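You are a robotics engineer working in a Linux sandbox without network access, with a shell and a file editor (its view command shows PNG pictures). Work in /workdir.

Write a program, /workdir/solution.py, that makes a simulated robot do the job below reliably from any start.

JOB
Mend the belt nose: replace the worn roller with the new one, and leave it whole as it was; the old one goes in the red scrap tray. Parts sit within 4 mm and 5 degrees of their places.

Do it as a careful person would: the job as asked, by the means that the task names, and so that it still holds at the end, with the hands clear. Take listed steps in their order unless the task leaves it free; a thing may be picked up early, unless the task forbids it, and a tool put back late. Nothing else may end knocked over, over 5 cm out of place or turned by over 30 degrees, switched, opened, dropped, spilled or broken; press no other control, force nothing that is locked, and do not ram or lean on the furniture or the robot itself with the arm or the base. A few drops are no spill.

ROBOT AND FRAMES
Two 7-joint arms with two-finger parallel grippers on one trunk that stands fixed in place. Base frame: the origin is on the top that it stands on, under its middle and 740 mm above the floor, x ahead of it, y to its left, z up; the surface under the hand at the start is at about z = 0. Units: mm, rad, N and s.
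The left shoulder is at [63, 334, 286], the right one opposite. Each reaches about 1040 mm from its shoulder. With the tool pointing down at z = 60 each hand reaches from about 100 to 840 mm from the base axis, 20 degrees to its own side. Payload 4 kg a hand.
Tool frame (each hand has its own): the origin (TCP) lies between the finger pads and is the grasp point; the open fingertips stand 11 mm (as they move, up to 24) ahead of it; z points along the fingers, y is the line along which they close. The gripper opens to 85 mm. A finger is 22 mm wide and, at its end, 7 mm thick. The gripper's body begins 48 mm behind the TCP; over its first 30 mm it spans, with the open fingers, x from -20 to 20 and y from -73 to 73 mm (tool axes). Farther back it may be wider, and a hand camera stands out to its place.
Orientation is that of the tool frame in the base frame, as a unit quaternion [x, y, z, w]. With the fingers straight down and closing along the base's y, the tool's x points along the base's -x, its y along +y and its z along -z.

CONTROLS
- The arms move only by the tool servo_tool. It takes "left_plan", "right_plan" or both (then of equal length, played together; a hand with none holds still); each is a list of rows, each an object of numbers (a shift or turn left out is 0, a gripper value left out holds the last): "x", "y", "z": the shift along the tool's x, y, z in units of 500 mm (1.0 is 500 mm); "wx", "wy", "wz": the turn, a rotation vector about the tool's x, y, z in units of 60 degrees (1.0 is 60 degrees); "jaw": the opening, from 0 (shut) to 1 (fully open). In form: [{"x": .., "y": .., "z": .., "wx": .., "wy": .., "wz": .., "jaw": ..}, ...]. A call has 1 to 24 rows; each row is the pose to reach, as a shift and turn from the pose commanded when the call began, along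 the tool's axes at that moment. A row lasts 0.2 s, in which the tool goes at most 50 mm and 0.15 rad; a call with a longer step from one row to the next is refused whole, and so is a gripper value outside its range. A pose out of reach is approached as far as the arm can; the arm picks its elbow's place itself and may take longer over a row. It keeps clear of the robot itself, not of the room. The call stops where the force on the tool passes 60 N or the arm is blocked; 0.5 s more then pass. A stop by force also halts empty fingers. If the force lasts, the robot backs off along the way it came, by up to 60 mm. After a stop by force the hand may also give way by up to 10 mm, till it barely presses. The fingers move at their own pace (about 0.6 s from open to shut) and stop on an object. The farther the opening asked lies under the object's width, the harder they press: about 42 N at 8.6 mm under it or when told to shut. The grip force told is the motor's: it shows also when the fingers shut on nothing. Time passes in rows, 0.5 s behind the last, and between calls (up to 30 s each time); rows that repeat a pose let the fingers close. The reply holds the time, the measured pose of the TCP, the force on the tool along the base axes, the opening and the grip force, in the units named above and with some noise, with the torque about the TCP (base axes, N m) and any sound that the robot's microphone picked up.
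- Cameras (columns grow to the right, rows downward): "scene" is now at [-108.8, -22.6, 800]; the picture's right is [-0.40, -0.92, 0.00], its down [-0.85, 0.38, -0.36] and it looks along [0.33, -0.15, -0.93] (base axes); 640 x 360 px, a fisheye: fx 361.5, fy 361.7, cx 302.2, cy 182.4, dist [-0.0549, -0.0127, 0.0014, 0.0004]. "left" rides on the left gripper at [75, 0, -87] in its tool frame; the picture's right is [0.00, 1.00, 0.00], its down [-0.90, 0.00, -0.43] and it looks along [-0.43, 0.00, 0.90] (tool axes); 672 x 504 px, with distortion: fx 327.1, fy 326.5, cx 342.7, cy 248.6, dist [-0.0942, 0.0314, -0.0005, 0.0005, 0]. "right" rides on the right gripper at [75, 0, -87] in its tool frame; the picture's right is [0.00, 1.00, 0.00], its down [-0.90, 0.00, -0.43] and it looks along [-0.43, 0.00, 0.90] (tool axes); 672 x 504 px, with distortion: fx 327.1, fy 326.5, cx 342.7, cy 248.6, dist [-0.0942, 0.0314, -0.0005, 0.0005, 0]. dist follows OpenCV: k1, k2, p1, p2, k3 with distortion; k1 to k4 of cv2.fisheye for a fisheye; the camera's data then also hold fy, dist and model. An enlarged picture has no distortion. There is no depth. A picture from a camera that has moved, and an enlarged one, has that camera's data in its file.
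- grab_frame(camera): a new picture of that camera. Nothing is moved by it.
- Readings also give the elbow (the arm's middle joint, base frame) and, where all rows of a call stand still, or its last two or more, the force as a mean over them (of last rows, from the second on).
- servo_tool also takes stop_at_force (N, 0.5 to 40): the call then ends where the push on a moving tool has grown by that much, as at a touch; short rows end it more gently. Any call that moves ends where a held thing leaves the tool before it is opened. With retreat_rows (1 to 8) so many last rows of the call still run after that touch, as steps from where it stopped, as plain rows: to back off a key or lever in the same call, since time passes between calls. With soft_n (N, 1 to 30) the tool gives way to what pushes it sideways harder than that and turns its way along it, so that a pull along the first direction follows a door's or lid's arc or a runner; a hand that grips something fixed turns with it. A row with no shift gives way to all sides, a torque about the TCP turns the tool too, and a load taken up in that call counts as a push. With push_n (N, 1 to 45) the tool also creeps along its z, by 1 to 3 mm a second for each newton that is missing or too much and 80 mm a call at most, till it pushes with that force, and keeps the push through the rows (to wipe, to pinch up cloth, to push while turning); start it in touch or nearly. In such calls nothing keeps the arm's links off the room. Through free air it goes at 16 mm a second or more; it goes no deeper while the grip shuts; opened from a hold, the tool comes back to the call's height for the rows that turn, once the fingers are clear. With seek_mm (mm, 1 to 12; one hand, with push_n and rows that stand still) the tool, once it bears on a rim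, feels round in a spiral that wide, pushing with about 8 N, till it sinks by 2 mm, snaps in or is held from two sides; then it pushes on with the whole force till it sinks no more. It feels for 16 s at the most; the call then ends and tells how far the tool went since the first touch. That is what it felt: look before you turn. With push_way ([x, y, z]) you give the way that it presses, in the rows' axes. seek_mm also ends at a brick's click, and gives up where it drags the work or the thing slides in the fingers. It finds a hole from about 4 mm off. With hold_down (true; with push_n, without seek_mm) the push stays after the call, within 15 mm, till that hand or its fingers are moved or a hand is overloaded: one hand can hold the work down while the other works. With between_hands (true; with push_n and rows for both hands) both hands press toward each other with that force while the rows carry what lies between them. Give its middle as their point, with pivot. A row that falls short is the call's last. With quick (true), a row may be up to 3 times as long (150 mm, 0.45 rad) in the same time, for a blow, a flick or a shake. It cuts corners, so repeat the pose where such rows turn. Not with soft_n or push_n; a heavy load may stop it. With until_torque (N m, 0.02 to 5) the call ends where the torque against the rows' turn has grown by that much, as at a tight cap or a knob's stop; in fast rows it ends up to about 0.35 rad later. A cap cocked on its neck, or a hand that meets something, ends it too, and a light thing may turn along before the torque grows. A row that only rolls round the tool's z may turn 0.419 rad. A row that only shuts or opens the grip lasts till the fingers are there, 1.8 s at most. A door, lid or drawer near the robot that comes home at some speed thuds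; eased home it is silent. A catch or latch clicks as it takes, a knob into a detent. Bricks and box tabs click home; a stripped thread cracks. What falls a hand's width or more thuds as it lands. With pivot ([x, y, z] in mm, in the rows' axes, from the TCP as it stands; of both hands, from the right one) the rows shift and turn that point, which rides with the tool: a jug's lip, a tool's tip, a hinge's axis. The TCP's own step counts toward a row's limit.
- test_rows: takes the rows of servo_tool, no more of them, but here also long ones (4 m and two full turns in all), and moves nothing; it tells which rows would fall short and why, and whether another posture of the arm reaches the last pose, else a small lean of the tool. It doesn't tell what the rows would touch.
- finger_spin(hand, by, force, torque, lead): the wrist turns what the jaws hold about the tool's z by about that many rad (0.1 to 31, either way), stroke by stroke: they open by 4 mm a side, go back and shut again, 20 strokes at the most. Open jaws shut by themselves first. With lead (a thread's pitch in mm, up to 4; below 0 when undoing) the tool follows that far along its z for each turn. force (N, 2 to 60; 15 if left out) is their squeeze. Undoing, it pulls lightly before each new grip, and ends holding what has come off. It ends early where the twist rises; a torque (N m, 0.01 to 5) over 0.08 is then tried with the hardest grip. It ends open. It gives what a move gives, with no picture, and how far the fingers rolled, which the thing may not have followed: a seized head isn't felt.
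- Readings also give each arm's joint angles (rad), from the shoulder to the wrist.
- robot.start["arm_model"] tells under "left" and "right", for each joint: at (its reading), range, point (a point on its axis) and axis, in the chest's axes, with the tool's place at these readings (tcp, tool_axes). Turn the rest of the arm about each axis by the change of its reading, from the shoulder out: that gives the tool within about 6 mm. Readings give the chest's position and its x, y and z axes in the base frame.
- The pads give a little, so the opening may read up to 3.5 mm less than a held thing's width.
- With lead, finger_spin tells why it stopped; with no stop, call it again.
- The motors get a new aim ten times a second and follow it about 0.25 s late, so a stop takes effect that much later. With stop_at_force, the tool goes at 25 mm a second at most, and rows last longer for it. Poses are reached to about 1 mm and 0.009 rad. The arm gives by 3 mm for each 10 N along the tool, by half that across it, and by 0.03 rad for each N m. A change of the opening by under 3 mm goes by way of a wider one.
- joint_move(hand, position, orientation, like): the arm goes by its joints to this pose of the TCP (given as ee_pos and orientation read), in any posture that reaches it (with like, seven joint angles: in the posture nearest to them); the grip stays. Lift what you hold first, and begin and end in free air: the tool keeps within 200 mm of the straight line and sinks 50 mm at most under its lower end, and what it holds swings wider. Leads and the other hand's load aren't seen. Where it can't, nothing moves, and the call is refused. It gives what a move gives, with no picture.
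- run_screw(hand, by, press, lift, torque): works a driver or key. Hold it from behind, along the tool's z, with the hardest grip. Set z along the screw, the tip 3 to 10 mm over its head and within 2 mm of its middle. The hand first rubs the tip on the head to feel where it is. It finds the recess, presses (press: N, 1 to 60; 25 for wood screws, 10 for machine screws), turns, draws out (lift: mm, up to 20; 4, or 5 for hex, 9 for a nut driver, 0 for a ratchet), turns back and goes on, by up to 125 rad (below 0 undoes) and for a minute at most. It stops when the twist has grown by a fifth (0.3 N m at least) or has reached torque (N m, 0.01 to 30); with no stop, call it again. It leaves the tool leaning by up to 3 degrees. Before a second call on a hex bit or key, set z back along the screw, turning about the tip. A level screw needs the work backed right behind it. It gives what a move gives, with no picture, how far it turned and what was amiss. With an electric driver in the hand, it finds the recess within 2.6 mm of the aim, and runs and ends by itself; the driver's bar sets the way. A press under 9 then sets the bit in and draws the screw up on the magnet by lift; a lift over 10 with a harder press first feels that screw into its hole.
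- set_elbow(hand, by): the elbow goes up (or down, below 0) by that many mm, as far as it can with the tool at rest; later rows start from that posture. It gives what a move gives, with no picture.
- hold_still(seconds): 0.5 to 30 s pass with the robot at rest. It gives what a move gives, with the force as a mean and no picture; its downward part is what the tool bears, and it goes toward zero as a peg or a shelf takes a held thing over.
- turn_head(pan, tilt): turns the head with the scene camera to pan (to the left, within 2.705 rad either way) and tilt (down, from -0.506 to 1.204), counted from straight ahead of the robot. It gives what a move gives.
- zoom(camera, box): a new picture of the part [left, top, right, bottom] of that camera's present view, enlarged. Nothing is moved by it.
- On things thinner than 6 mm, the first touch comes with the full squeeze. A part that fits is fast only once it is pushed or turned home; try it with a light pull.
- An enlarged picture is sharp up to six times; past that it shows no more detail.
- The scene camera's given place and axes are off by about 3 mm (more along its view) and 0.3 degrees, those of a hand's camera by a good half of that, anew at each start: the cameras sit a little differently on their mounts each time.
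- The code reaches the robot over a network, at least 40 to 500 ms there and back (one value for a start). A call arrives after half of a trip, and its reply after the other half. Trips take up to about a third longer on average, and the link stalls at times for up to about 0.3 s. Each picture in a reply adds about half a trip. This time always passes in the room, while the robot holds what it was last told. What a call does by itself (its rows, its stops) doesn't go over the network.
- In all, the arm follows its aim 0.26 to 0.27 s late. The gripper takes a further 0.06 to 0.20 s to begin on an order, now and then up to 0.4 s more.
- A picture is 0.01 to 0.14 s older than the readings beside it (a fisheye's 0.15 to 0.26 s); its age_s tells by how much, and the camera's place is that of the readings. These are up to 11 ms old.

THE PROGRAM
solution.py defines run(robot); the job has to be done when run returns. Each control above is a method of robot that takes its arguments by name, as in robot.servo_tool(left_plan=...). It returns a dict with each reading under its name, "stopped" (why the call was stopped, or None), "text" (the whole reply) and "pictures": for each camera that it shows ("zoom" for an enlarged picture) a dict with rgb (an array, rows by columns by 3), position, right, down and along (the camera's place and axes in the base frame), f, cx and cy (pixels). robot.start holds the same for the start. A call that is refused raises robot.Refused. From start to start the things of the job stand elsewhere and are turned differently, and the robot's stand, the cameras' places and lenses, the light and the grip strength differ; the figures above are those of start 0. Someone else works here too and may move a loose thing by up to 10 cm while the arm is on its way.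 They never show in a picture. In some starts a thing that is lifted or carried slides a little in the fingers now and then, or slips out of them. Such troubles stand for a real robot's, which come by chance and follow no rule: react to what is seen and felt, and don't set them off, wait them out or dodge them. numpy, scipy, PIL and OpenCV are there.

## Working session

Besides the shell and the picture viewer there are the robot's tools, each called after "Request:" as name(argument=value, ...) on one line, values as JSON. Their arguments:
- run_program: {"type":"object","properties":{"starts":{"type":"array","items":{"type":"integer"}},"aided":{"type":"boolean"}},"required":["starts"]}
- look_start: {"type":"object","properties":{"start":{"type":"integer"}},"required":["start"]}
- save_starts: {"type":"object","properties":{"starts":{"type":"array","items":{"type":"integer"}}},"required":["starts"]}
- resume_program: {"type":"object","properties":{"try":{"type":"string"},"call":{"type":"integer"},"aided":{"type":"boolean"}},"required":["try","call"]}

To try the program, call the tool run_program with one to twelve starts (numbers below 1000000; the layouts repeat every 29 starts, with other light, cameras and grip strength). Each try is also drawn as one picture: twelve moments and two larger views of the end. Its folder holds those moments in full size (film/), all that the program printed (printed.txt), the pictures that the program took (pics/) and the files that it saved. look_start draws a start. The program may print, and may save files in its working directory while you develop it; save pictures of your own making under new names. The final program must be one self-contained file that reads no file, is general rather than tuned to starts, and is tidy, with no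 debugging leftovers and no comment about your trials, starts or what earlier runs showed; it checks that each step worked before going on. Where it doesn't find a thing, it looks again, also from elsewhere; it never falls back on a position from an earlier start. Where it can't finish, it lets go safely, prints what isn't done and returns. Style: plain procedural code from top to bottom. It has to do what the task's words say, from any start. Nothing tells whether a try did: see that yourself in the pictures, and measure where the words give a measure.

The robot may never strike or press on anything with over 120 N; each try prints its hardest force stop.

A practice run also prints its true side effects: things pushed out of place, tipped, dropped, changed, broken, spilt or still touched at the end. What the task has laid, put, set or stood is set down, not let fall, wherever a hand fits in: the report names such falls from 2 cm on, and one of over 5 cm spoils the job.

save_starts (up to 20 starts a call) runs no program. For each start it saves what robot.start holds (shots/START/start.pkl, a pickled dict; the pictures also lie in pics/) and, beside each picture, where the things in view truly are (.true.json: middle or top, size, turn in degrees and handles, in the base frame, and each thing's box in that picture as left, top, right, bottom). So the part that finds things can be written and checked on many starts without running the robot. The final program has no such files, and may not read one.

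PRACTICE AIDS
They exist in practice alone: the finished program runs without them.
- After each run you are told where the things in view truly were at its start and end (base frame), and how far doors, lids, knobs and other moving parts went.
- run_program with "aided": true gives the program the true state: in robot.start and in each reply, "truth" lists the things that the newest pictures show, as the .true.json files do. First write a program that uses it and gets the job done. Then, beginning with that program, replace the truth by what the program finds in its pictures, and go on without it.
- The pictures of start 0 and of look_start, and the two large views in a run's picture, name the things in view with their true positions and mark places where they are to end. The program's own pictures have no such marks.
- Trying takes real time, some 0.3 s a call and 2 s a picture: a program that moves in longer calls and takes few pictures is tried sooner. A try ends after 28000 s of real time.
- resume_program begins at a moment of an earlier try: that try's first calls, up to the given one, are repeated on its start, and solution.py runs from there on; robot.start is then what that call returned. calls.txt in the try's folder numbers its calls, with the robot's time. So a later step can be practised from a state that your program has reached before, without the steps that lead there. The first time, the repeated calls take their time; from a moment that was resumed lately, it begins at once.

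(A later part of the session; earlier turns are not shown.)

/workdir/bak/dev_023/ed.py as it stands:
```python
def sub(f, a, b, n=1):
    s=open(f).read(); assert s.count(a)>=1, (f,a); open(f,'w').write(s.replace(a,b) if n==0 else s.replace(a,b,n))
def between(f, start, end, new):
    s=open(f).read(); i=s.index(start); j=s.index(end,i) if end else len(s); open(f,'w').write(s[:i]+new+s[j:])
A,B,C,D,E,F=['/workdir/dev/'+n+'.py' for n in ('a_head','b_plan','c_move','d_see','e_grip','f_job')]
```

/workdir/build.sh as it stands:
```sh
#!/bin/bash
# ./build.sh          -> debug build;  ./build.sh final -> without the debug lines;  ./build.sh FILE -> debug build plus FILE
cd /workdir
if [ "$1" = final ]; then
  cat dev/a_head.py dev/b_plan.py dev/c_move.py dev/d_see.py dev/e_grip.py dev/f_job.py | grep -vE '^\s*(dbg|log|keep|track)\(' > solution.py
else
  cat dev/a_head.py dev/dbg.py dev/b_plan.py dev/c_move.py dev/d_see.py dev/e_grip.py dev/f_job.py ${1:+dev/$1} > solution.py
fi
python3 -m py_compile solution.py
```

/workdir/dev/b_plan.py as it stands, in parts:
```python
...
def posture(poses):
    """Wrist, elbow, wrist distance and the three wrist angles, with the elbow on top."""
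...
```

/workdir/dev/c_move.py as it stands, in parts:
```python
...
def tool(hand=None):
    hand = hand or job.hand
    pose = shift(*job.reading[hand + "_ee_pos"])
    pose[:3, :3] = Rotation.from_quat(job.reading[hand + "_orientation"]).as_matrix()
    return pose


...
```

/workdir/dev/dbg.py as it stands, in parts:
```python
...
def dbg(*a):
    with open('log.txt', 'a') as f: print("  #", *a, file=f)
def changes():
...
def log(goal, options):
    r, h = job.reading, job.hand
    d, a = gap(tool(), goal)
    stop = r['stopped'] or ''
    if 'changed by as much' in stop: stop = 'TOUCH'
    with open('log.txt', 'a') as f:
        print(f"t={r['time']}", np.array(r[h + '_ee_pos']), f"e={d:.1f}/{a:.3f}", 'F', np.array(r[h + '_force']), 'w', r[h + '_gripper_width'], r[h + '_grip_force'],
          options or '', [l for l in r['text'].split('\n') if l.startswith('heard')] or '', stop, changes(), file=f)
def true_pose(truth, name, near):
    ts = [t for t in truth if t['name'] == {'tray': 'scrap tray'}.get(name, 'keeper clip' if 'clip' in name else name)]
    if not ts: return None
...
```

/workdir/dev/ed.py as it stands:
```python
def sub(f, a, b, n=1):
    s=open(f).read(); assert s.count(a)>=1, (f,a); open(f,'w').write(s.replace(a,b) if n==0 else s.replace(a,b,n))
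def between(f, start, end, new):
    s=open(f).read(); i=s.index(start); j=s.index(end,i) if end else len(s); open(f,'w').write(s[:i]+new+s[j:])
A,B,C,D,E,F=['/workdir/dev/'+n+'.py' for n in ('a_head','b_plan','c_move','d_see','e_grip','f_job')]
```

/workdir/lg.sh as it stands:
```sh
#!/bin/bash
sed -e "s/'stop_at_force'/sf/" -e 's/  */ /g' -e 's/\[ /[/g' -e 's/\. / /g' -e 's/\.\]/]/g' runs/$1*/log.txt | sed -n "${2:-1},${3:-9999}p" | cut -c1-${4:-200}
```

Request:
run_program(starts=[15,16,17,18,19,20,21,22,23,24,25,26], aided=false)

```text
start 15: the program ran to its end; ended at 328 s after 144 calls; force stops 0; side effects: none; picture: runs/026_start15/film.png
truly, at the start (base frame, mm): new roller middle [197.0, -214.0, 18.0], turned 134.0 degrees; keeper clip middle [94.0, -214.0, 71.0], turned -45.0 degrees; keeper clip middle [281.0, -401.0, 71.0], turned -45.0 degrees; worn roller middle [187.0, -308.0, 40.0], turned -45.0 degrees; red scrap tray top [393.0, -491.0, 4.0], turned -45.0 degrees; leaflet middle [387.0, -81.0, 133.0], turned -49.0 degrees; scrap tray middle [393.0, -491.0, 15.0], turned -45.0 degrees
truly, at the end (base frame, mm): new roller middle [188.0, -309.0, 40.0], turned 135.0 degrees; keeper clip middle [94.0, -214.0, 71.0], turned -46.0 degrees; keeper clip middle [281.0, -401.0, 71.0], turned -45.0 degrees; worn roller middle [393.0, -491.0, 22.0], turned -135.0 degrees; red scrap tray top [393.0, -491.0, 4.0], turned -45.0 degrees; leaflet middle [387.0, -81.0, 133.0], turned -49.0 degrees; scrap tray middle [393.0, -491.0, 15.0], turned -45.0 degrees
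The belt nose is mended and the worn roller is in the scrap tray.

start 16: the program ran to its end; ended at 369 s after 149 calls; force stops 0; side effects: none; picture: runs/026_start16/film.png
truly, at the start (base frame, mm): new roller middle [18.0, -110.0, 30.0], turned 45.0 degrees; keeper clip middle [94.0, -214.0, 71.0], turned -45.0 degrees; keeper clip middle [281.0, -401.0, 71.0], turned -45.0 degrees; worn roller middle [187.0, -308.0, 40.0], turned -45.0 degrees; red scrap tray top [393.0, -491.0, 4.0], turned -45.0 degrees; leaflet middle [361.0, -36.0, 133.0], turned -37.0 degrees; scrap tray middle [393.0, -491.0, 15.0], turned -45.0 degrees
truly, at the end (base frame, mm): new roller middle [188.0, -307.0, 40.0], turned -45.0 degrees; keeper clip middle [94.0, -214.0, 71.0], turned -45.0 degrees; keeper clip middle [281.0, -401.0, 71.0], turned -45.0 degrees; worn roller middle [393.0, -490.0, 22.0], turned -135.0 degrees; red scrap tray top [393.0, -491.0, 4.0], turned -45.0 degrees; leaflet middle [361.0, -36.0, 133.0], turned -37.0 degrees; scrap tray middle [393.0, -491.0, 15.0], turned -45.0 degrees
The belt nose is mended and the worn roller is in the scrap tray.

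start 17: the program ran to its end; ended at 357 s after 149 calls; force stops 0; side effects: none; picture: runs/026_start17/film.png
truly, at the start (base frame, mm): new roller middle [18.0, -110.0, 30.0], turned 45.0 degrees; keeper clip middle [94.0, -214.0, 71.0], turned -45.0 degrees; keeper clip middle [281.0, -401.0, 71.0], turned -45.0 degrees; worn roller middle [187.0, -308.0, 40.0], turned -45.0 degrees; red scrap tray top [392.0, -491.0, 4.0], turned -45.0 degrees; leaflet middle [503.0, -158.0, 133.0], turned -49.0 degrees; scrap tray middle [392.0, -491.0, 15.0], turned -45.0 degrees
truly, at the end (base frame, mm): new roller middle [188.0, -308.0, 40.0], turned -45.0 degrees; keeper clip middle [94.0, -214.0, 71.0], turned -45.0 degrees; keeper clip middle [281.0, -401.0, 71.0], turned -45.0 degrees; worn roller middle [394.0, -490.0, 22.0], turned -134.0 degrees; red scrap tray top [392.0, -491.0, 4.0], turned -45.0 degrees; leaflet middle [503.0, -158.0, 133.0], turned -49.0 degrees; scrap tray middle [392.0, -491.0, 15.0], turned -45.0 degrees
The belt nose is mended and the worn roller is in the scrap tray.

start 18: the program ran to its end; ended at 327 s after 149 calls; force stops 0; side effects: none; picture: runs/026_start18/film.png
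truly, at the start (base frame, mm): new roller middle [18.0, -110.0, 30.0], turned 45.0 degrees; keeper clip middle [94.0, -214.0, 71.0], turned -45.0 degrees; keeper clip middle [281.0, -401.0, 71.0], turned -45.0 degrees; worn roller middle [187.0, -308.0, 40.0], turned -45.0 degrees; red scrap tray top [393.0, -491.0, 4.0], turned -45.0 degrees; leaflet middle [459.0, -105.0, 133.0], turned -45.0 degrees; scrap tray middle [393.0, -491.0, 15.0], turned -45.0 degrees
truly, at the end (base frame, mm): new roller middle [188.0, -307.0, 40.0], turned -45.0 degrees; keeper clip middle [94.0, -214.0, 71.0], turned -45.0 degrees; keeper clip middle [281.0, -401.0, 71.0], turned -45.0 degrees; worn roller middle [393.0, -490.0, 22.0], turned -134.0 degrees; red scrap tray top [393.0, -491.0, 4.0], turned -45.0 degrees; leaflet middle [459.0, -105.0, 133.0], turned -45.0 degrees; scrap tray middle [393.0, -491.0, 15.0], turned -45.0 degrees
The belt nose is mended and the worn roller is in the scrap tray.

start 19: the program ran to its end; ended at 327 s after 160 calls; force stops 0; side effects: none; picture: runs/026_start19/film.png
truly, at the start (base frame, mm): new roller middle [284.0, -169.0, 18.0], turned 138.0 degrees; keeper clip middle [94.0, -214.0, 71.0], turned -45.0 degrees; keeper clip middle [281.0, -401.0, 71.0], turned -45.0 degrees; worn roller middle [187.0, -308.0, 40.0], turned -45.0 degrees; red scrap tray top [393.0, -491.0, 4.0], turned -45.0 degrees; leaflet middle [494.0, -172.0, 133.0], turned -48.0 degrees; scrap tray middle [393.0, -491.0, 15.0], turned -45.0 degrees
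truly, at the end (base frame, mm): new roller middle [187.0, -308.0, 40.0], turned -45.0 degrees; keeper clip middle [94.0, -214.0, 71.0], turned -45.0 degrees; keeper clip middle [281.0, -401.0, 71.0], turned -45.0 degrees; worn roller middle [393.0, -489.0, 22.0], turned -134.0 degrees; red scrap tray top [393.0, -491.0, 4.0], turned -45.0 degrees; leaflet middle [494.0, -172.0, 133.0], turned -48.0 degrees; scrap tray middle [393.0, -491.0, 15.0], turned -45.0 degrees
The belt nose is mended and the worn roller is in the scrap tray.

start 20: the program ran to its end; ended at 358 s after 149 calls; force stops 0; side effects: none; picture: runs/026_start20/film.png
truly, at the start (base frame, mm): new roller middle [18.0, -110.0, 30.0], turned 45.0 degrees; keeper clip middle [94.0, -214.0, 71.0], turned -45.0 degrees; keeper clip middle [281.0, -401.0, 71.0], turned -45.0 degrees; worn roller middle [187.0, -308.0, 40.0], turned -45.0 degrees; red scrap tray top [392.0, -491.0, 4.0], turned -45.0 degrees; leaflet middle [520.0, -149.0, 133.0], turned -49.0 degrees; scrap tray middle [392.0, -491.0, 15.0], turned -45.0 degrees
truly, at the end (base frame, mm): new roller middle [187.0, -307.0, 40.0], turned -45.0 degrees; keeper clip middle [94.0, -214.0, 71.0], turned -45.0 degrees; keeper clip middle [281.0, -401.0, 71.0], turned -45.0 degrees; worn roller middle [393.0, -492.0, 22.0], turned -134.0 degrees; red scrap tray top [392.0, -491.0, 4.0], turned -45.0 degrees; leaflet middle [520.0, -149.0, 133.0], turned -49.0 degrees; scrap tray middle [392.0, -491.0, 15.0], turned -45.0 degrees
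The belt nose is mended and the worn roller is in the scrap tray.

start 21: the program ran to its end; ended at 304 s after 148 calls; force stops 0; side effects: none; picture: runs/026_start21/film.png
truly, at the start (base frame, mm): new roller middle [62.0, -158.0, 18.0], turned 54.0 degrees; keeper clip middle [94.0, -214.0, 71.0], turned -45.0 degrees; keeper clip middle [281.0, -401.0, 71.0], turned -45.0 degrees; worn roller middle [187.0, -308.0, 40.0], turned -45.0 degrees; red scrap tray top [393.0, -491.0, 4.0], turned -45.0 degrees; leaflet middle [411.0, -80.0, 133.0], turned -38.0 degrees; scrap tray middle [393.0, -491.0, 15.0], turned -45.0 degrees
truly, at the end (base frame, mm): new roller middle [188.0, -308.0, 40.0], turned -45.0 degrees; keeper clip middle [94.0, -214.0, 71.0], turned -45.0 degrees; keeper clip middle [281.0, -401.0, 71.0], turned -45.0 degrees; worn roller middle [393.0, -492.0, 22.0], turned -134.0 degrees; red scrap tray top [393.0, -491.0, 4.0], turned -45.0 degrees; leaflet middle [411.0, -80.0, 133.0], turned -38.0 degrees; scrap tray middle [393.0, -491.0, 15.0], turned -45.0 degrees
The belt nose is mended and the worn roller is in the scrap tray.

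start 22: the program ran to its end; ended at 308 s after 145 calls; force stops 0; side effects: none; picture: runs/026_start22/film.png
truly, at the start (base frame, mm): new roller middle [22.0, -225.0, 18.0], turned 46.0 degrees; keeper clip middle [94.0, -214.0, 71.0], turned -45.0 degrees; keeper clip middle [281.0, -401.0, 71.0], turned -45.0 degrees; worn roller middle [187.0, -308.0, 40.0], turned -45.0 degrees; red scrap tray top [393.0, -491.0, 4.0], turned -45.0 degrees; leaflet middle [429.0, -48.0, 133.0], turned -53.0 degrees; scrap tray middle [393.0, -491.0, 15.0], turned -45.0 degrees
truly, at the end (base frame, mm): new roller middle [188.0, -308.0, 40.0], turned -45.0 degrees; keeper clip middle [94.0, -214.0, 71.0], turned -45.0 degrees; keeper clip middle [281.0, -401.0, 71.0], turned -45.0 degrees; worn roller middle [394.0, -491.0, 22.0], turned -135.0 degrees; red scrap tray top [393.0, -491.0, 4.0], turned -45.0 degrees; leaflet middle [429.0, -48.0, 133.0], turned -53.0 degrees; scrap tray middle [393.0, -491.0, 15.0], turned -45.0 degrees
The belt nose is mended and the worn roller is in the scrap tray.

start 23: the program ran to its end; ended at 326 s after 151 calls; force stops 0; side effects: none; picture: runs/026_start23/film.png
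truly, at the start (base frame, mm): new roller middle [18.0, -110.0, 30.0], turned 45.0 degrees; keeper clip middle [94.0, -214.0, 71.0], turned -45.0 degrees; keeper clip middle [281.0, -401.0, 71.0], turned -45.0 degrees; worn roller middle [187.0, -308.0, 40.0], turned -45.0 degrees; red scrap tray top [392.0, -491.0, 4.0], turned -45.0 degrees; scrap tray middle [392.0, -491.0, 15.0], turned -45.0 degrees; leaflet middle [482.0, -87.0, 133.0], turned -39.0 degrees
truly, at the end (base frame, mm): new roller middle [188.0, -308.0, 40.0], turned -45.0 degrees; keeper clip middle [94.0, -214.0, 71.0], turned -45.0 degrees; keeper clip middle [281.0, -401.0, 71.0], turned -45.0 degrees; worn roller middle [393.0, -491.0, 22.0], turned -135.0 degrees; red scrap tray top [392.0, -491.0, 4.0], turned -45.0 degrees; scrap tray middle [392.0, -491.0, 15.0], turned -45.0 degrees; leaflet middle [482.0, -87.0, 133.0], turned -39.0 degrees
The belt nose is mended and the worn roller is in the scrap tray.

start 24: the program ran to its end; ended at 315 s after 150 calls; force stops 0; side effects: none; picture: runs/026_start24/film.png
truly, at the start (base frame, mm): new roller middle [26.0, -196.0, 18.0], turned -135.0 degrees; keeper clip middle [94.0, -214.0, 71.0], turned -45.0 degrees; keeper clip middle [281.0, -401.0, 71.0], turned -45.0 degrees; worn roller middle [187.0, -308.0, 40.0], turned -45.0 degrees; red scrap tray top [393.0, -491.0, 4.0], turned -45.0 degrees; leaflet middle [478.0, -105.0, 133.0], turned -50.0 degrees; scrap tray middle [393.0, -491.0, 15.0], turned -45.0 degrees
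truly, at the end (base frame, mm): new roller middle [187.0, -307.0, 40.0], turned 135.0 degrees; keeper clip middle [94.0, -214.0, 71.0], turned -45.0 degrees; keeper clip middle [281.0, -401.0, 71.0], turned -45.0 degrees; worn roller middle [394.0, -489.0, 22.0], turned -134.0 degrees; red scrap tray top [393.0, -491.0, 4.0], turned -45.0 degrees; leaflet middle [478.0, -105.0, 133.0], turned -50.0 degrees; scrap tray middle [393.0, -491.0, 15.0], turned -45.0 degrees
The belt nose is mended and the worn roller is in the scrap tray.

start 25: the program ran to its end; ended at 379 s after 165 calls; force stops 0; side effects: none; picture: runs/026_start25/film.png
truly, at the start (base frame, mm): new roller middle [229.0, 527.0, 18.0], turned 60.0 degrees; keeper clip middle [281.0, 401.0, 71.0], turned -135.0 degrees; keeper clip middle [94.0, 214.0, 71.0], turned -135.0 degrees; worn roller middle [187.0, 308.0, 40.0], turned -135.0 degrees; red scrap tray top [66.0, 126.0, 4.0], turned -135.0 degrees; leaflet middle [420.0, 35.0, 133.0], turned -137.0 degrees
truly, at the end (base frame, mm): new roller middle [187.0, 307.0, 40.0], turned 45.0 degrees; keeper clip middle [281.0, 401.0, 71.0], turned -135.0 degrees; keeper clip middle [94.0, 214.0, 71.0], turned -135.0 degrees; worn roller middle [65.0, 125.0, 22.0], turned 135.0 degrees; red scrap tray top [66.0, 126.0, 4.0], turned -135.0 degrees; leaflet middle [420.0, 35.0, 133.0], turned -137.0 degrees
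The belt nose is mended and the worn roller is in the scrap tray.

start 26: the program ran to its end; ended at 330 s after 150 calls; force stops 0; side effects: none; picture: runs/026_start26/film.png
truly, at the start (base frame, mm): new roller middle [188.0, -152.0, 20.0], turned -51.0 degrees; keeper clip middle [94.0, -214.0, 71.0], turned -45.0 degrees; keeper clip middle [281.0, -401.0, 71.0], turned -45.0 degrees; worn roller middle [187.0, -308.0, 40.0], turned -45.0 degrees; red scrap tray top [392.0, -491.0, 4.0], turned -45.0 degrees; leaflet middle [458.0, -136.0, 133.0], turned -43.0 degrees; scrap tray middle [392.0, -491.0, 15.0], turned -45.0 degrees
truly, at the end (base frame, mm): new roller middle [187.0, -307.0, 40.0], turned 135.0 degrees; keeper clip middle [94.0, -214.0, 71.0], turned -45.0 degrees; keeper clip middle [281.0, -401.0, 71.0], turned -45.0 degrees; worn roller middle [393.0, -490.0, 22.0], turned -135.0 degrees; red scrap tray top [392.0, -491.0, 4.0], turned -45.0 degrees; leaflet middle [458.0, -136.0, 133.0], turned -43.0 degrees; scrap tray middle [392.0, -491.0, 15.0], turned -45.0 degrees
The belt nose is mended and the worn roller is in the scrap tray.
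```

View /workdir/runs/026_start25/film.png

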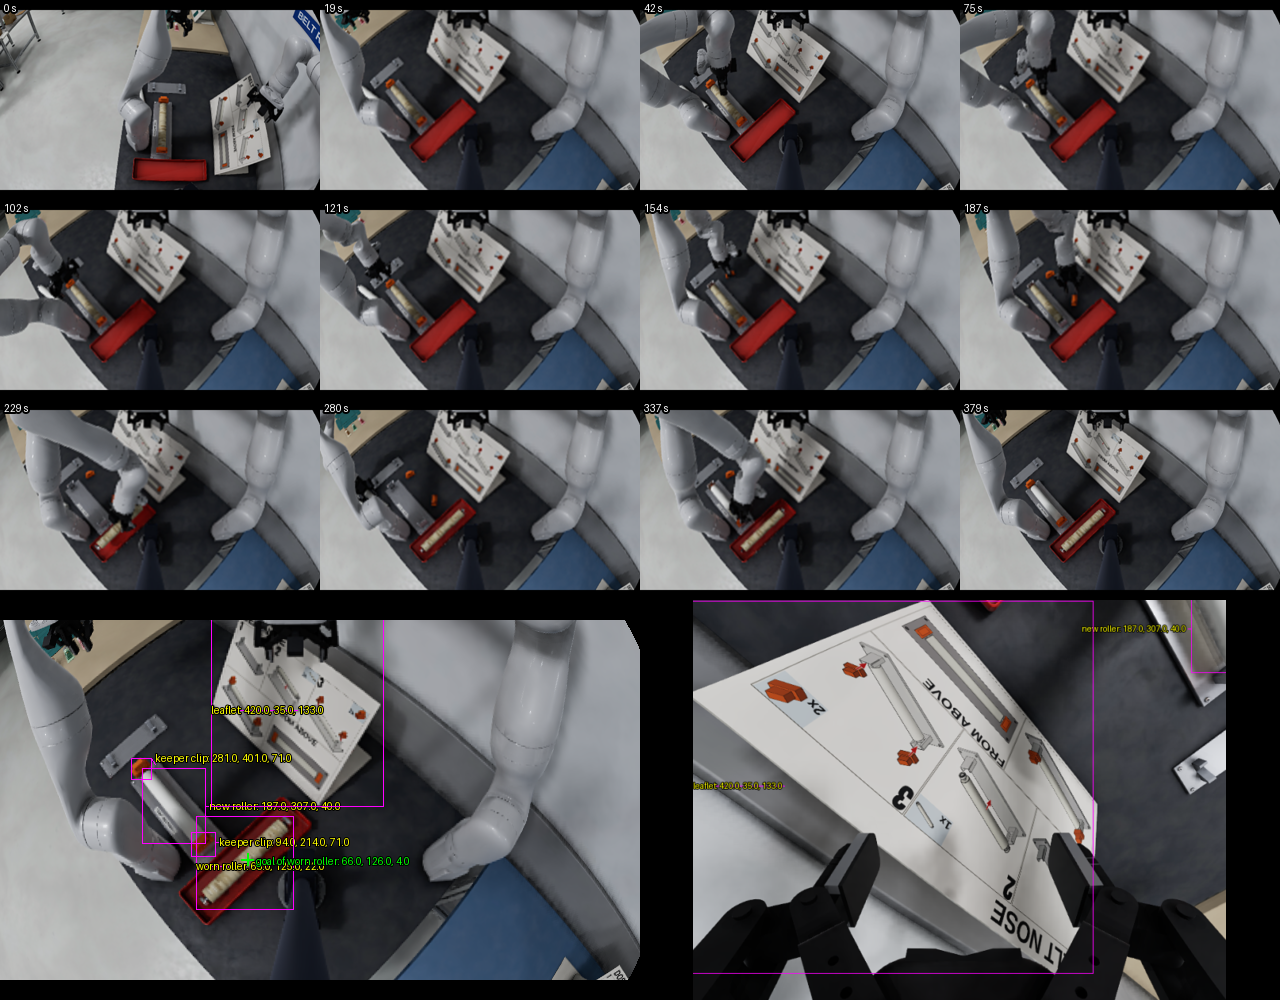

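```bash
cd /workdir && for s in 25 19 16; do echo "$s: $(awk '{printf "%s ", substr($4,1,1)=="s"?"":($2" "substr($4,1,4))}' runs/026_start$s/calls.txt | sed 's/  */ /g' | sed -E 's/\.[0-9] / /g')"; done; ls runs/026_start25 runs/026_start25/pics | head -20 | tr '\n' ' '
```

```text
25: 2 turn 2 grab 3 zoom 3 zoom 7 zoom 8 grab 10 zoom 10 grab 19 zoom 19 grab 31 grab 37 test 41 grab 41 grab 42 zoom 42 grab 50 zoom 50 grab 64 zoom 64 grab 75 grab 75 zoom 76 grab 85 test 89 grab 89 grab 90 zoom 90 grab 102 test 107 zoom 109 test 116 zoom 117 test 121 zoom 122 test 126 zoom 127 test 130 zoom 130 zoom 142 test 145 zoom 145 zoom 152 hold 155 zoom 155 zoom 157 test 160 zoom 160 zoom 173 test 177 zoom 177 zoom 184 hold 187 zoom 187 zoom 199 test 201 zoom 202 grab 223 test 230 zoom 230 grab 232 zoom 232 grab 239 hold 243 zoom 243 grab 245 zoom 245 grab 257 test 262 zoom 262 grab 290 test 294 zoom 294 grab 307 hold 309 zoom 310 grab 312 test 314 zoom 315 zoom 325 test 329 zoom 329 zoom 338 hold 340 zoom 341 zoom 342 test 346 zoom 346 zoom 356 test 359 zoom 359 zoom 366 hold 369 zoom 369 zoom 370 test 
19: 2 turn 2 grab 3 zoom 3 zoom 7 zoom 7 grab 9 zoom 9 grab 16 test 26 zoom 27 test 30 zoom 31 test 35 zoom 36 test 40 zoom 41 test 48 zoom 48 zoom 59 test 62 zoom 62 zoom 69 hold 72 zoom 72 zoom 73 test 76 zoom 77 zoom 88 test 90 zoom 90 zoom 99 hold 102 zoom 102 zoom 113 test 117 zoom 117 grab 138 test 145 zoom 145 grab 146 zoom 147 grab 153 hold 156 zoom 156 grab 158 zoom 159 grab 170 test 174 zoom 174 grab 191 test 216 test 227 zoom 227 grab 240 hold 244 zoom 244 grab 246 test 250 zoom 250 zoom 260 test 262 zoom 263 zoom 270 hold 273 zoom 273 zoom 274 test 278 zoom 278 zoom 279 test 281 grab 282 grab 282 zoom 282 zoom 290 test 293 zoom 293 zoom 294 test 305 test 307 zoom 308 zoom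 314 hold 317 zoom 318 zoom 318 test 
16: 2 turn 2 grab 3 zoom 4 zoom 9 zoom 9 grab 12 zoom 12 grab 18 test 28 zoom 29 test 33 zoom 34 test 38 zoom 39 test 44 zoom 46 test 53 zoom 54 zoom 66 test 70 zoom 70 zoom 78 hold 82 zoom 82 zoom 84 test 88 zoom 88 zoom 102 test 106 zoom 106 zoom 114 hold 118 zoom 118 zoom 130 test 133 zoom 133 grab 155 test 163 zoom 163 grab 165 zoom 166 grab 173 hold 177 zoom 177 grab 179 zoom 180 grab 192 test 195 test 205 test 227 test 235 zoom 235 grab 264 test 272 zoom 272 grab 286 hold 290 zoom 290 grab 293 test 296 zoom 296 zoom 308 test 312 zoom 313 zoom 321 hold 325 zoom 325 zoom 327 test 331 zoom 331 zoom 343 test 346 zoom 346 zoom 354 hold 358 zoom 359 zoom 359 test 
runs/026_start25: calls.txt film film.png pics printed.txt solution.py  runs/026_start25/pics: 000_left.json 000_left.png 000_right.json 000_right.png 000_scene.json 000_scene.png 002_scene.json 002_scene.png 003_zoom.json 003_zoom.png 004_zoom.json 
```

Request:
run_program(starts=[27,28,54,83,112,141,48,55,44,51,330,53], aided=false)

```text
start 27: the program ran to its end; ended at 359 s after 149 calls; force stops 0; side effects: none; picture: runs/027_start27/film.png
truly, at the start (base frame, mm): new roller middle [18.0, -110.0, 30.0], turned 45.0 degrees; keeper clip middle [94.0, -214.0, 71.0], turned -45.0 degrees; keeper clip middle [281.0, -401.0, 71.0], turned -45.0 degrees; worn roller middle [187.0, -308.0, 40.0], turned -45.0 degrees; red scrap tray top [393.0, -491.0, 4.0], turned -45.0 degrees; leaflet middle [353.0, -59.0, 133.0], turned -44.0 degrees; scrap tray middle [393.0, -491.0, 15.0], turned -45.0 degrees
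truly, at the end (base frame, mm): new roller middle [187.0, -307.0, 40.0], turned -45.0 degrees; keeper clip middle [94.0, -214.0, 71.0], turned -45.0 degrees; keeper clip middle [281.0, -401.0, 71.0], turned -45.0 degrees; worn roller middle [393.0, -489.0, 22.0], turned -134.0 degrees; red scrap tray top [393.0, -491.0, 4.0], turned -45.0 degrees; leaflet middle [353.0, -59.0, 133.0], turned -44.0 degrees; scrap tray middle [393.0, -491.0, 15.0], turned -45.0 degrees
The belt nose is mended and the worn roller is in the scrap tray.

start 28: the program ran to its end; ended at 302 s after 149 calls; force stops 0; side effects: none; picture: runs/027_start28/film.png
truly, at the start (base frame, mm): new roller middle [18.0, -110.0, 30.0], turned 45.0 degrees; keeper clip middle [94.0, -214.0, 71.0], turned -45.0 degrees; keeper clip middle [281.0, -401.0, 71.0], turned -45.0 degrees; worn roller middle [187.0, -308.0, 40.0], turned -45.0 degrees; red scrap tray top [393.0, -491.0, 4.0], turned -45.0 degrees; leaflet middle [467.0, -156.0, 133.0], turned -42.0 degrees; scrap tray middle [393.0, -491.0, 15.0], turned -45.0 degrees
truly, at the end (base frame, mm): new roller middle [188.0, -307.0, 40.0], turned -45.0 degrees; keeper clip middle [94.0, -214.0, 71.0], turned -45.0 degrees; keeper clip middle [281.0, -401.0, 71.0], turned -45.0 degrees; worn roller middle [394.0, -490.0, 22.0], turned -135.0 degrees; red scrap tray top [393.0, -491.0, 4.0], turned -45.0 degrees; leaflet middle [467.0, -156.0, 133.0], turned -42.0 degrees; scrap tray middle [393.0, -491.0, 15.0], turned -45.0 degrees
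The belt nose is mended and the worn roller is in the scrap tray.

start 54: the program ran to its end; ended at 305 s after 162 calls; force stops 0; side effects: none; picture: runs/027_start54/film.png
truly, at the start (base frame, mm): new roller middle [229.0, 527.0, 18.0], turned 60.0 degrees; keeper clip middle [281.0, 401.0, 71.0], turned -135.0 degrees; keeper clip middle [94.0, 214.0, 71.0], turned -135.0 degrees; worn roller middle [187.0, 308.0, 40.0], turned -135.0 degrees; red scrap tray top [66.0, 126.0, 4.0], turned -135.0 degrees; leaflet middle [420.0, 35.0, 133.0], turned -137.0 degrees; scrap tray middle [66.0, 126.0, 15.0], turned -135.0 degrees
truly, at the end (base frame, mm): new roller middle [188.0, 307.0, 40.0], turned 45.0 degrees; keeper clip middle [281.0, 401.0, 71.0], turned -135.0 degrees; keeper clip middle [94.0, 214.0, 71.0], turned -135.0 degrees; worn roller middle [67.0, 126.0, 22.0], turned 135.0 degrees; red scrap tray top [66.0, 126.0, 4.0], turned -135.0 degrees; leaflet middle [420.0, 35.0, 133.0], turned -137.0 degrees; scrap tray middle [66.0, 126.0, 15.0], turned -135.0 degrees
The belt nose is mended and the worn roller is in the scrap tray.

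start 83: the program ran to its end; ended at 292 s after 146 calls; force stops 0; side effects: none; picture: runs/027_start83/film.png
truly, at the start (base frame, mm): new roller middle [229.0, 527.0, 18.0], turned 60.0 degrees; keeper clip middle [281.0, 401.0, 71.0], turned -135.0 degrees; keeper clip middle [94.0, 214.0, 71.0], turned -135.0 degrees; worn roller middle [187.0, 308.0, 40.0], turned -135.0 degrees; red scrap tray top [66.0, 126.0, 4.0], turned -135.0 degrees; leaflet middle [420.0, 35.0, 133.0], turned -137.0 degrees; scrap tray middle [66.0, 126.0, 15.0], turned -135.0 degrees
truly, at the end (base frame, mm): new roller middle [188.0, 308.0, 40.0], turned 45.0 degrees; keeper clip middle [281.0, 401.0, 71.0], turned -135.0 degrees; keeper clip middle [94.0, 214.0, 71.0], turned -135.0 degrees; worn roller middle [67.0, 126.0, 22.0], turned 135.0 degrees; red scrap tray top [66.0, 126.0, 4.0], turned -135.0 degrees; leaflet middle [420.0, 35.0, 133.0], turned -137.0 degrees; scrap tray middle [66.0, 126.0, 15.0], turned -135.0 degrees
The belt nose is mended and the worn roller is in the scrap tray.

start 112: the program ran to its end; ended at 437 s after 197 calls; force stops 18, the hardest at 90 N; side effects: none; picture: runs/027_start112/film.png
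truly, at the start (base frame, mm): new roller middle [229.0, 527.0, 18.0], turned 60.0 degrees; keeper clip middle [281.0, 401.0, 71.0], turned -135.0 degrees; keeper clip middle [94.0, 214.0, 71.0], turned -135.0 degrees; worn roller middle [187.0, 308.0, 40.0], turned -135.0 degrees; red scrap tray top [66.0, 126.0, 4.0], turned -135.0 degrees; leaflet middle [420.0, 35.0, 133.0], turned -137.0 degrees
truly, at the end (base frame, mm): new roller middle [229.0, 527.0, 18.0], turned 60.0 degrees; keeper clip middle [362.0, 322.0, 17.0], turned -150.0 degrees; keeper clip middle [214.0, 173.0, 17.0], turned -90.0 degrees; worn roller middle [66.0, 126.0, 22.0], turned 135.0 degrees; red scrap tray top [66.0, 126.0, 4.0], turned -135.0 degrees; leaflet middle [420.0, 35.0, 133.0], turned -137.0 degrees
Stopped: the new roller can't be picked up. Not done: fit the new roller; put the clips back on.

start 141: the program ran to its end; ended at 379 s after 172 calls; force stops 0; side effects: none; picture: runs/027_start141/film.png
truly, at the start (base frame, mm): new roller middle [229.0, 527.0, 18.0], turned 60.0 degrees; keeper clip middle [281.0, 401.0, 71.0], turned -135.0 degrees; keeper clip middle [94.0, 214.0, 71.0], turned -135.0 degrees; worn roller middle [187.0, 308.0, 40.0], turned -135.0 degrees; red scrap tray top [66.0, 126.0, 4.0], turned -135.0 degrees; leaflet middle [420.0, 35.0, 133.0], turned -137.0 degrees
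truly, at the end (base frame, mm): new roller middle [187.0, 307.0, 40.0], turned 45.0 degrees; keeper clip middle [281.0, 401.0, 71.0], turned -135.0 degrees; keeper clip middle [94.0, 214.0, 71.0], turned -135.0 degrees; worn roller middle [65.0, 127.0, 22.0], turned 135.0 degrees; red scrap tray top [66.0, 126.0, 4.0], turned -135.0 degrees; leaflet middle [420.0, 35.0, 133.0], turned -137.0 degrees
The belt nose is mended and the worn roller is in the scrap tray.

start 48: the program ran to its end; ended at 281 s after 146 calls; force stops 0; side effects: none; picture: runs/027_start48/film.png
truly, at the start (base frame, mm): new roller middle [284.0, -169.0, 18.0], turned 138.0 degrees; keeper clip middle [94.0, -214.0, 71.0], turned -45.0 degrees; keeper clip middle [281.0, -401.0, 71.0], turned -45.0 degrees; worn roller middle [187.0, -308.0, 40.0], turned -45.0 degrees; red scrap tray top [393.0, -491.0, 4.0], turned -45.0 degrees; scrap tray middle [393.0, -491.0, 15.0], turned -45.0 degrees; leaflet middle [494.0, -172.0, 133.0], turned -48.0 degrees
truly, at the end (base frame, mm): new roller middle [188.0, -307.0, 40.0], turned 135.0 degrees; keeper clip middle [94.0, -214.0, 71.0], turned -45.0 degrees; keeper clip middle [281.0, -401.0, 71.0], turned -45.0 degrees; worn roller middle [394.0, -489.0, 22.0], turned -135.0 degrees; red scrap tray top [393.0, -491.0, 4.0], turned -45.0 degrees; scrap tray middle [393.0, -491.0, 15.0], turned -45.0 degrees; leaflet middle [494.0, -172.0, 133.0], turned -48.0 degrees
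The belt nose is mended and the worn roller is in the scrap tray.

start 55: the program ran to its end; ended at 339 s after 150 calls; force stops 0; side effects: none; picture: runs/027_start55/film.png
truly, at the start (base frame, mm): new roller middle [188.0, -152.0, 20.0], turned -51.0 degrees; keeper clip middle [94.0, -214.0, 71.0], turned -45.0 degrees; keeper clip middle [281.0, -401.0, 71.0], turned -45.0 degrees; worn roller middle [187.0, -308.0, 40.0], turned -45.0 degrees; red scrap tray top [392.0, -491.0, 4.0], turned -45.0 degrees; leaflet middle [458.0, -136.0, 133.0], turned -43.0 degrees; scrap tray middle [392.0, -491.0, 15.0], turned -45.0 degrees
truly, at the end (base frame, mm): new roller middle [187.0, -308.0, 40.0], turned 135.0 degrees; keeper clip middle [94.0, -214.0, 71.0], turned -45.0 degrees; keeper clip middle [281.0, -401.0, 71.0], turned -45.0 degrees; worn roller middle [394.0, -490.0, 22.0], turned -134.0 degrees; red scrap tray top [392.0, -491.0, 4.0], turned -45.0 degrees; leaflet middle [458.0, -136.0, 133.0], turned -43.0 degrees; scrap tray middle [392.0, -491.0, 15.0], turned -45.0 degrees
The belt nose is mended and the worn roller is in the scrap tray.

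start 44: the program ran to its end; ended at 280 s after 146 calls; force stops 0; side effects: none; picture: runs/027_start44/film.png
truly, at the start (base frame, mm): new roller middle [197.0, -214.0, 18.0], turned 134.0 degrees; keeper clip middle [94.0, -214.0, 71.0], turned -45.0 degrees; keeper clip middle [281.0, -401.0, 71.0], turned -45.0 degrees; worn roller middle [187.0, -308.0, 40.0], turned -45.0 degrees; red scrap tray top [393.0, -491.0, 4.0], turned -45.0 degrees; scrap tray middle [393.0, -491.0, 15.0], turned -45.0 degrees; leaflet middle [387.0, -81.0, 133.0], turned -49.0 degrees
truly, at the end (base frame, mm): new roller middle [187.0, -308.0, 40.0], turned 135.0 degrees; keeper clip middle [94.0, -214.0, 71.0], turned -45.0 degrees; keeper clip middle [281.0, -401.0, 71.0], turned -45.0 degrees; worn roller middle [394.0, -490.0, 22.0], turned -135.0 degrees; red scrap tray top [393.0, -491.0, 4.0], turned -45.0 degrees; scrap tray middle [393.0, -491.0, 15.0], turned -45.0 degrees; leaflet middle [387.0, -81.0, 133.0], turned -49.0 degrees
The belt nose is mended and the worn roller is in the scrap tray.

start 51: the program ran to its end; ended at 276 s after 148 calls; force stops 0; side effects: none; picture: runs/027_start51/film.png
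truly, at the start (base frame, mm): new roller middle [22.0, -225.0, 18.0], turned 46.0 degrees; keeper clip middle [94.0, -214.0, 71.0], turned -45.0 degrees; keeper clip middle [281.0, -401.0, 71.0], turned -45.0 degrees; worn roller middle [187.0, -308.0, 40.0], turned -45.0 degrees; red scrap tray top [393.0, -491.0, 4.0], turned -45.0 degrees; leaflet middle [429.0, -48.0, 133.0], turned -53.0 degrees; scrap tray middle [393.0, -491.0, 15.0], turned -45.0 degrees
truly, at the end (base frame, mm): new roller middle [187.0, -307.0, 40.0], turned -45.0 degrees; keeper clip middle [94.0, -214.0, 71.0], turned -45.0 degrees; keeper clip middle [281.0, -401.0, 71.0], turned -45.0 degrees; worn roller middle [392.0, -490.0, 22.0], turned -135.0 degrees; red scrap tray top [393.0, -491.0, 4.0], turned -45.0 degrees; leaflet middle [429.0, -48.0, 133.0], turned -53.0 degrees; scrap tray middle [393.0, -491.0, 15.0], turned -45.0 degrees
The belt nose is mended and the worn roller is in the scrap tray.

start 330: the program ran to its end; ended at 294 s after 145 calls; force stops 0; side effects: none; picture: runs/027_start330/film.png
truly, at the start (base frame, mm): new roller middle [385.0, 477.0, 30.0], turned -45.0 degrees; keeper clip middle [281.0, 401.0, 71.0], turned -135.0 degrees; keeper clip middle [94.0, 214.0, 71.0], turned -135.0 degrees; worn roller middle [187.0, 308.0, 40.0], turned -135.0 degrees; red scrap tray top [253.0, 225.0, 4.0], turned 133.0 degrees; leaflet middle [492.0, 141.0, 133.0], turned -123.0 degrees; scrap tray middle [253.0, 225.0, 15.0], turned 133.0 degrees
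truly, at the end (base frame, mm): new roller middle [188.0, 307.0, 40.0], turned -135.0 degrees; keeper clip middle [281.0, 401.0, 71.0], turned -135.0 degrees; keeper clip middle [94.0, 214.0, 71.0], turned -135.0 degrees; worn roller middle [254.0, 225.0, 22.0], turned -136.0 degrees; red scrap tray top [253.0, 225.0, 4.0], turned 133.0 degrees; leaflet middle [492.0, 141.0, 133.0], turned -123.0 degrees; scrap tray middle [253.0, 225.0, 15.0], turned 133.0 degrees
The belt nose is mended and the worn roller is in the scrap tray.

start 53: the program ran to its end; ended at 396 s after 175 calls; force stops 0; side effects: none; picture: runs/027_start53/film.png
truly, at the start (base frame, mm): new roller middle [26.0, -196.0, 18.0], turned -135.0 degrees; keeper clip middle [94.0, -214.0, 71.0], turned -45.0 degrees; keeper clip middle [281.0, -401.0, 71.0], turned -45.0 degrees; worn roller middle [187.0, -308.0, 40.0], turned -45.0 degrees; red scrap tray top [393.0, -491.0, 4.0], turned -45.0 degrees; leaflet middle [478.0, -105.0, 133.0], turned -50.0 degrees; scrap tray middle [393.0, -491.0, 15.0], turned -45.0 degrees
truly, at the end (base frame, mm): new roller middle [187.0, -307.0, 40.0], turned 135.0 degrees; keeper clip middle [94.0, -214.0, 71.0], turned -45.0 degrees; keeper clip middle [281.0, -401.0, 71.0], turned -45.0 degrees; worn roller middle [392.0, -490.0, 22.0], turned -134.0 degrees; red scrap tray top [393.0, -491.0, 4.0], turned -45.0 degrees; leaflet middle [478.0, -105.0, 133.0], turned -50.0 degrees; scrap tray middle [393.0, -491.0, 15.0], turned -45.0 degrees
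The belt nose is mended and the worn roller is in the scrap tray.
```

View /workdir/runs/027_start112/film.png

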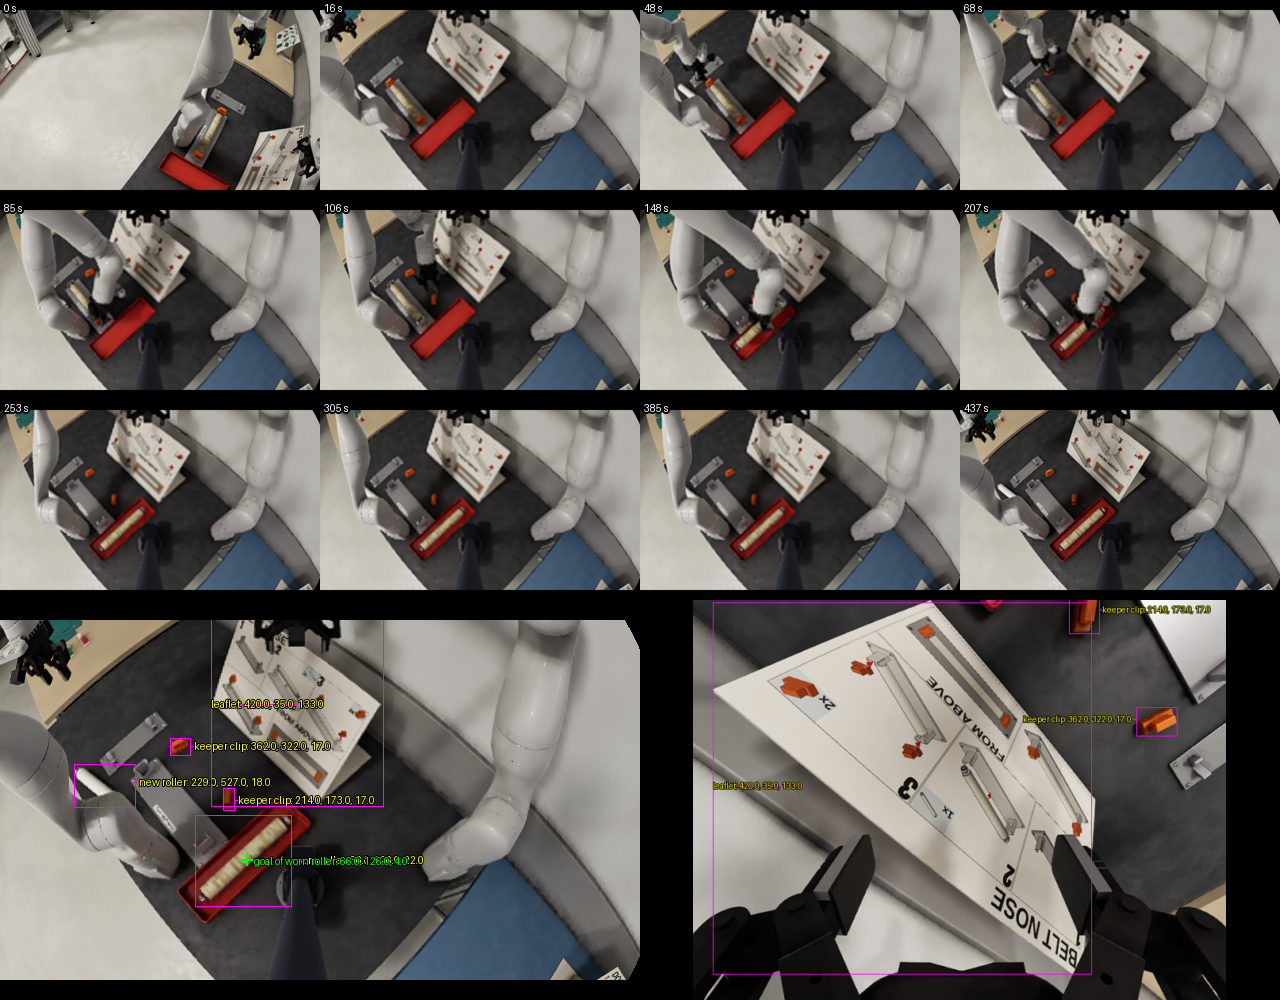

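```bash
cd /workdir && awk '{printf "%s:%s%s ", $1, int($2), substr($4,1,2)}' runs/027_start112/calls.txt; echo; ls runs/027_start112/pics | grep png | tr '\n' ' '
```

```text
1:2tu 2:2gr 3:3zo 4:4zo 5:7zo 6:7gr 7:9zo 8:9gr 9:15gr 10:19te 11:25se 12:29se 13:29zo 14:29te 15:35se 16:37se 17:37zo 18:38te 19:41se 20:42zo 21:42te 22:46se 23:46zo 24:47te 25:50se 26:50zo 27:50zo 28:55se 29:56se 30:57se 31:59se 32:61te 33:64se 34:64zo 35:64zo 36:68se 37:70se 38:71ho 39:72se 40:74se 41:74zo 42:75zo 43:76te 44:79se 45:80zo 46:80zo 47:85se 48:86se 49:87se 50:89se 51:92te 52:95se 53:95zo 54:96zo 55:100se 56:102se 57:103ho 58:104se 59:106se 60:106zo 61:106zo 62:116te 63:119se 64:119zo 65:119gr 66:132se 67:133se 68:135se 69:138se 70:139te 71:144se 72:146se 73:146zo 74:146gr 75:148zo 76:148gr 77:151se 78:154se 79:155ho 80:157se 81:159se 82:159zo 83:159gr 84:161zo 85:161gr 86:188te 87:206te 88:209se 89:210ho 90:213se 91:215te 92:221se 93:225se 94:226ho 95:229se 96:230te 97:232se 98:233ho 99:236se 100:237te 101:238se 102:239ho 103:243se 104:252te 105:254se 106:255ho 107:258se 108:259te 109:261se 110:262ho 111:265se 112:266te 113:268se 114:269ho 115:272se 116:273te 117:275se 118:277ho 119:279se 120:280ho 121:289te 122:292se 123:293ho 124:294se 125:296ho 126:296te 127:298se 128:299ho 129:302se 130:303ho 131:304te 132:305se 133:306ho 134:308se 135:309ho 136:310te 137:311se 138:312ho 139:314se 140:316ho 141:325te 142:326se 143:327ho 144:329se 145:330ho 146:331te 147:333se 148:334ho 149:337se 150:338te 151:340se 152:341ho 153:343se 154:344ho 155:345te 156:346se 157:348ho 158:350se 159:351ho 160:360te 161:363se 162:364ho 163:366se 164:367ho 165:368te 166:370se 167:371ho 168:373se 169:375ho 170:376te 171:377se 172:378ho 173:381se 174:382te 175:384se 176:385ho 177:388se 178:389ho 179:398te 180:401se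 181:403ho 182:406se 183:407te 184:408se 185:409ho 186:412se 187:413te 188:415se 189:416ho 190:419se 191:420te 192:422se 193:423ho 194:426se 195:427te 196:432se 197:437se 
000_left.png 000_right.png 000_scene.png 002_scene.png 003_zoom.png 004_zoom.png 005_zoom.png 006_left.png 007_zoom.png 009_left.png 010_left.png 016_zoom.png 021_zoom.png 025_zoom.png 028_zoom.png 032_zoom.png 033_zoom.png 042_zoom.png 043_zoom.png 051_zoom.png 052_zoom.png 056_zoom.png 057_zoom.png 066_zoom.png 067_zoom.png 075_zoom.png 076_zoom.png 080_zoom.png 081_left.png 091_zoom.png 092_left.png 093_zoom.png 095_left.png 102_zoom.png 103_left.png 104_zoom.png 105_left.png 
```

```bash
cd /workdir && python3 - <<'EOF'
exec(open('dev/ed.py').read())
sub('dev/dbg.py',"stop, changes(), file=f)\n","stop, changes(), file=f)\n        print('  J', np.degrees(r[h + '_joint angles']).round(), 'model', np.degrees(np.ravel(posture(tool()[None])[3])).round(), 'elbow', np.array(r[h + '_elbow']).round(), posture(tool()[None])[1][0].round(), 'span', posture(tool()[None])[2].round(), file=f)\n")
EOF
./build.sh && echo ok
```

```text
ok
```

Request:
run_program(starts=[112], aided=true)

```text
start 112: the program ran to its end; ended at 310 s after 149 calls; force stops 0; side effects: none; picture: runs/028_start112/film.png
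truly, at the start (base frame, mm): new roller middle [229.0, 527.0, 18.0], turned 60.0 degrees; keeper clip middle [281.0, 401.0, 71.0], turned -135.0 degrees; keeper clip middle [94.0, 214.0, 71.0], turned -135.0 degrees; worn roller middle [187.0, 308.0, 40.0], turned -135.0 degrees; red scrap tray top [66.0, 126.0, 4.0], turned -135.0 degrees; leaflet middle [420.0, 35.0, 133.0], turned -137.0 degrees
truly, at the end (base frame, mm): new roller middle [187.0, 307.0, 40.0], turned 45.0 degrees; keeper clip middle [281.0, 401.0, 71.0], turned -135.0 degrees; keeper clip middle [94.0, 214.0, 71.0], turned -135.0 degrees; worn roller middle [65.0, 126.0, 22.0], turned 135.0 degrees; red scrap tray top [66.0, 126.0, 4.0], turned -135.0 degrees; leaflet middle [420.0, 35.0, 133.0], turned -137.0 degrees
The belt nose is mended and the worn roller is in the scrap tray.
```

```bash
cd /workdir && cat > solution.py <<'EOF'
def run(robot):
    print(robot.start["text"][:1800])
    robot.grab_frame(camera="scene")
    robot.grab_frame(camera="left")
EOF
./lg.sh 028_start112 1 999 200 | grep -A14 'grip new roller' | sed -e 's/ all \[[^]]*\]//' | head -40 | cut -c1-170
```

```text
 # grip new roller direct 36.0 48 at [1.2 0 2.7] dir [-4 0 -9] lean 24.0 0.85
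 # route 2.87 0
t=191.1 [236.1 534.9 84.3] e=0.4/0.004 F [0 0 -0.6] w 47.8 0.1 
 J [-39 34 20 116 -14 57 8] model [-4 55 -4] elbow [244 484 631] [201 516 636] span [404]
 # 28 fit new roller + sl d [20.2 1.7 -20.9 0 0.4 -0.1] sup [81 93 92] fill 0.98 ERR [11 -0.1 1.9 -0 ] 
 # grip new roller direct 36.0 48 at [2.4 0 6.6] dir [-3 0 -9] lean 20.0 1.56
 # route 0.13 0
t=206.9 [243.1 551.6 68.3] e=0.8/0.002 F [-0.8 0.3 -0.9] w 47.8 0.1 
 J [-39 36 20 116 -16 52 9] model [-3 50 -5] elbow [247 488 627] [204 521 632] span [401]
t=210.4 [236.6 538.7 26.3] e=0.8/0.002 F [0.3 -0.1 0 ] w 47.8 0.1 {sf: 5} 
 J [-40 40 17 120 -18 43 12] model [-4 41 -4] elbow [267 512 604] [223 543 610] span [381]
t=211.7 [235.6 538.9 26.4] e=0.4/0.002 F [0 0.2 -0.2] w 47.8 0.1 
 J [-40 40 17 120 -18 43 12] model [-4 41 -4] elbow [263 512 608] [222 543 610] span [381]
t=213.3 [235.5 538.9 26.3] e=0.0/0.000 F [1.3 0.1 0.2] w 35.8 38.6 {'jaw': 0} 
 J [-41 40 17 120 -19 43 12] model [-4 41 -3] elbow [262 512 610] [221 543 611] span [379]
t=216.3 [235.4 538.7 71.4] e=0.2/0.002 F [-0.4 0.8 -3.5] w 35.8 38.7 {sf: 25} [new in hand [-9.6 0.3 12.5] tilt 107]
 J [-39 34 19 119 -16 50 10] model [-4 48 -4] elbow [238 480 634] [198 513 639] span [385]
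 # route 5.86 3.67
t=223.8 [191.8 308 101.4] e=1.1/0.007 F [-0.4 -0.6 -4.1] w 35.8 38.7 [new in hand [-9.6 0.5 12.6] tilt 90]
 J [9 22 10 138 -9 46 -39] model [-5 45 -45] elbow [216 310 680] [217 327 676] span [281]
```

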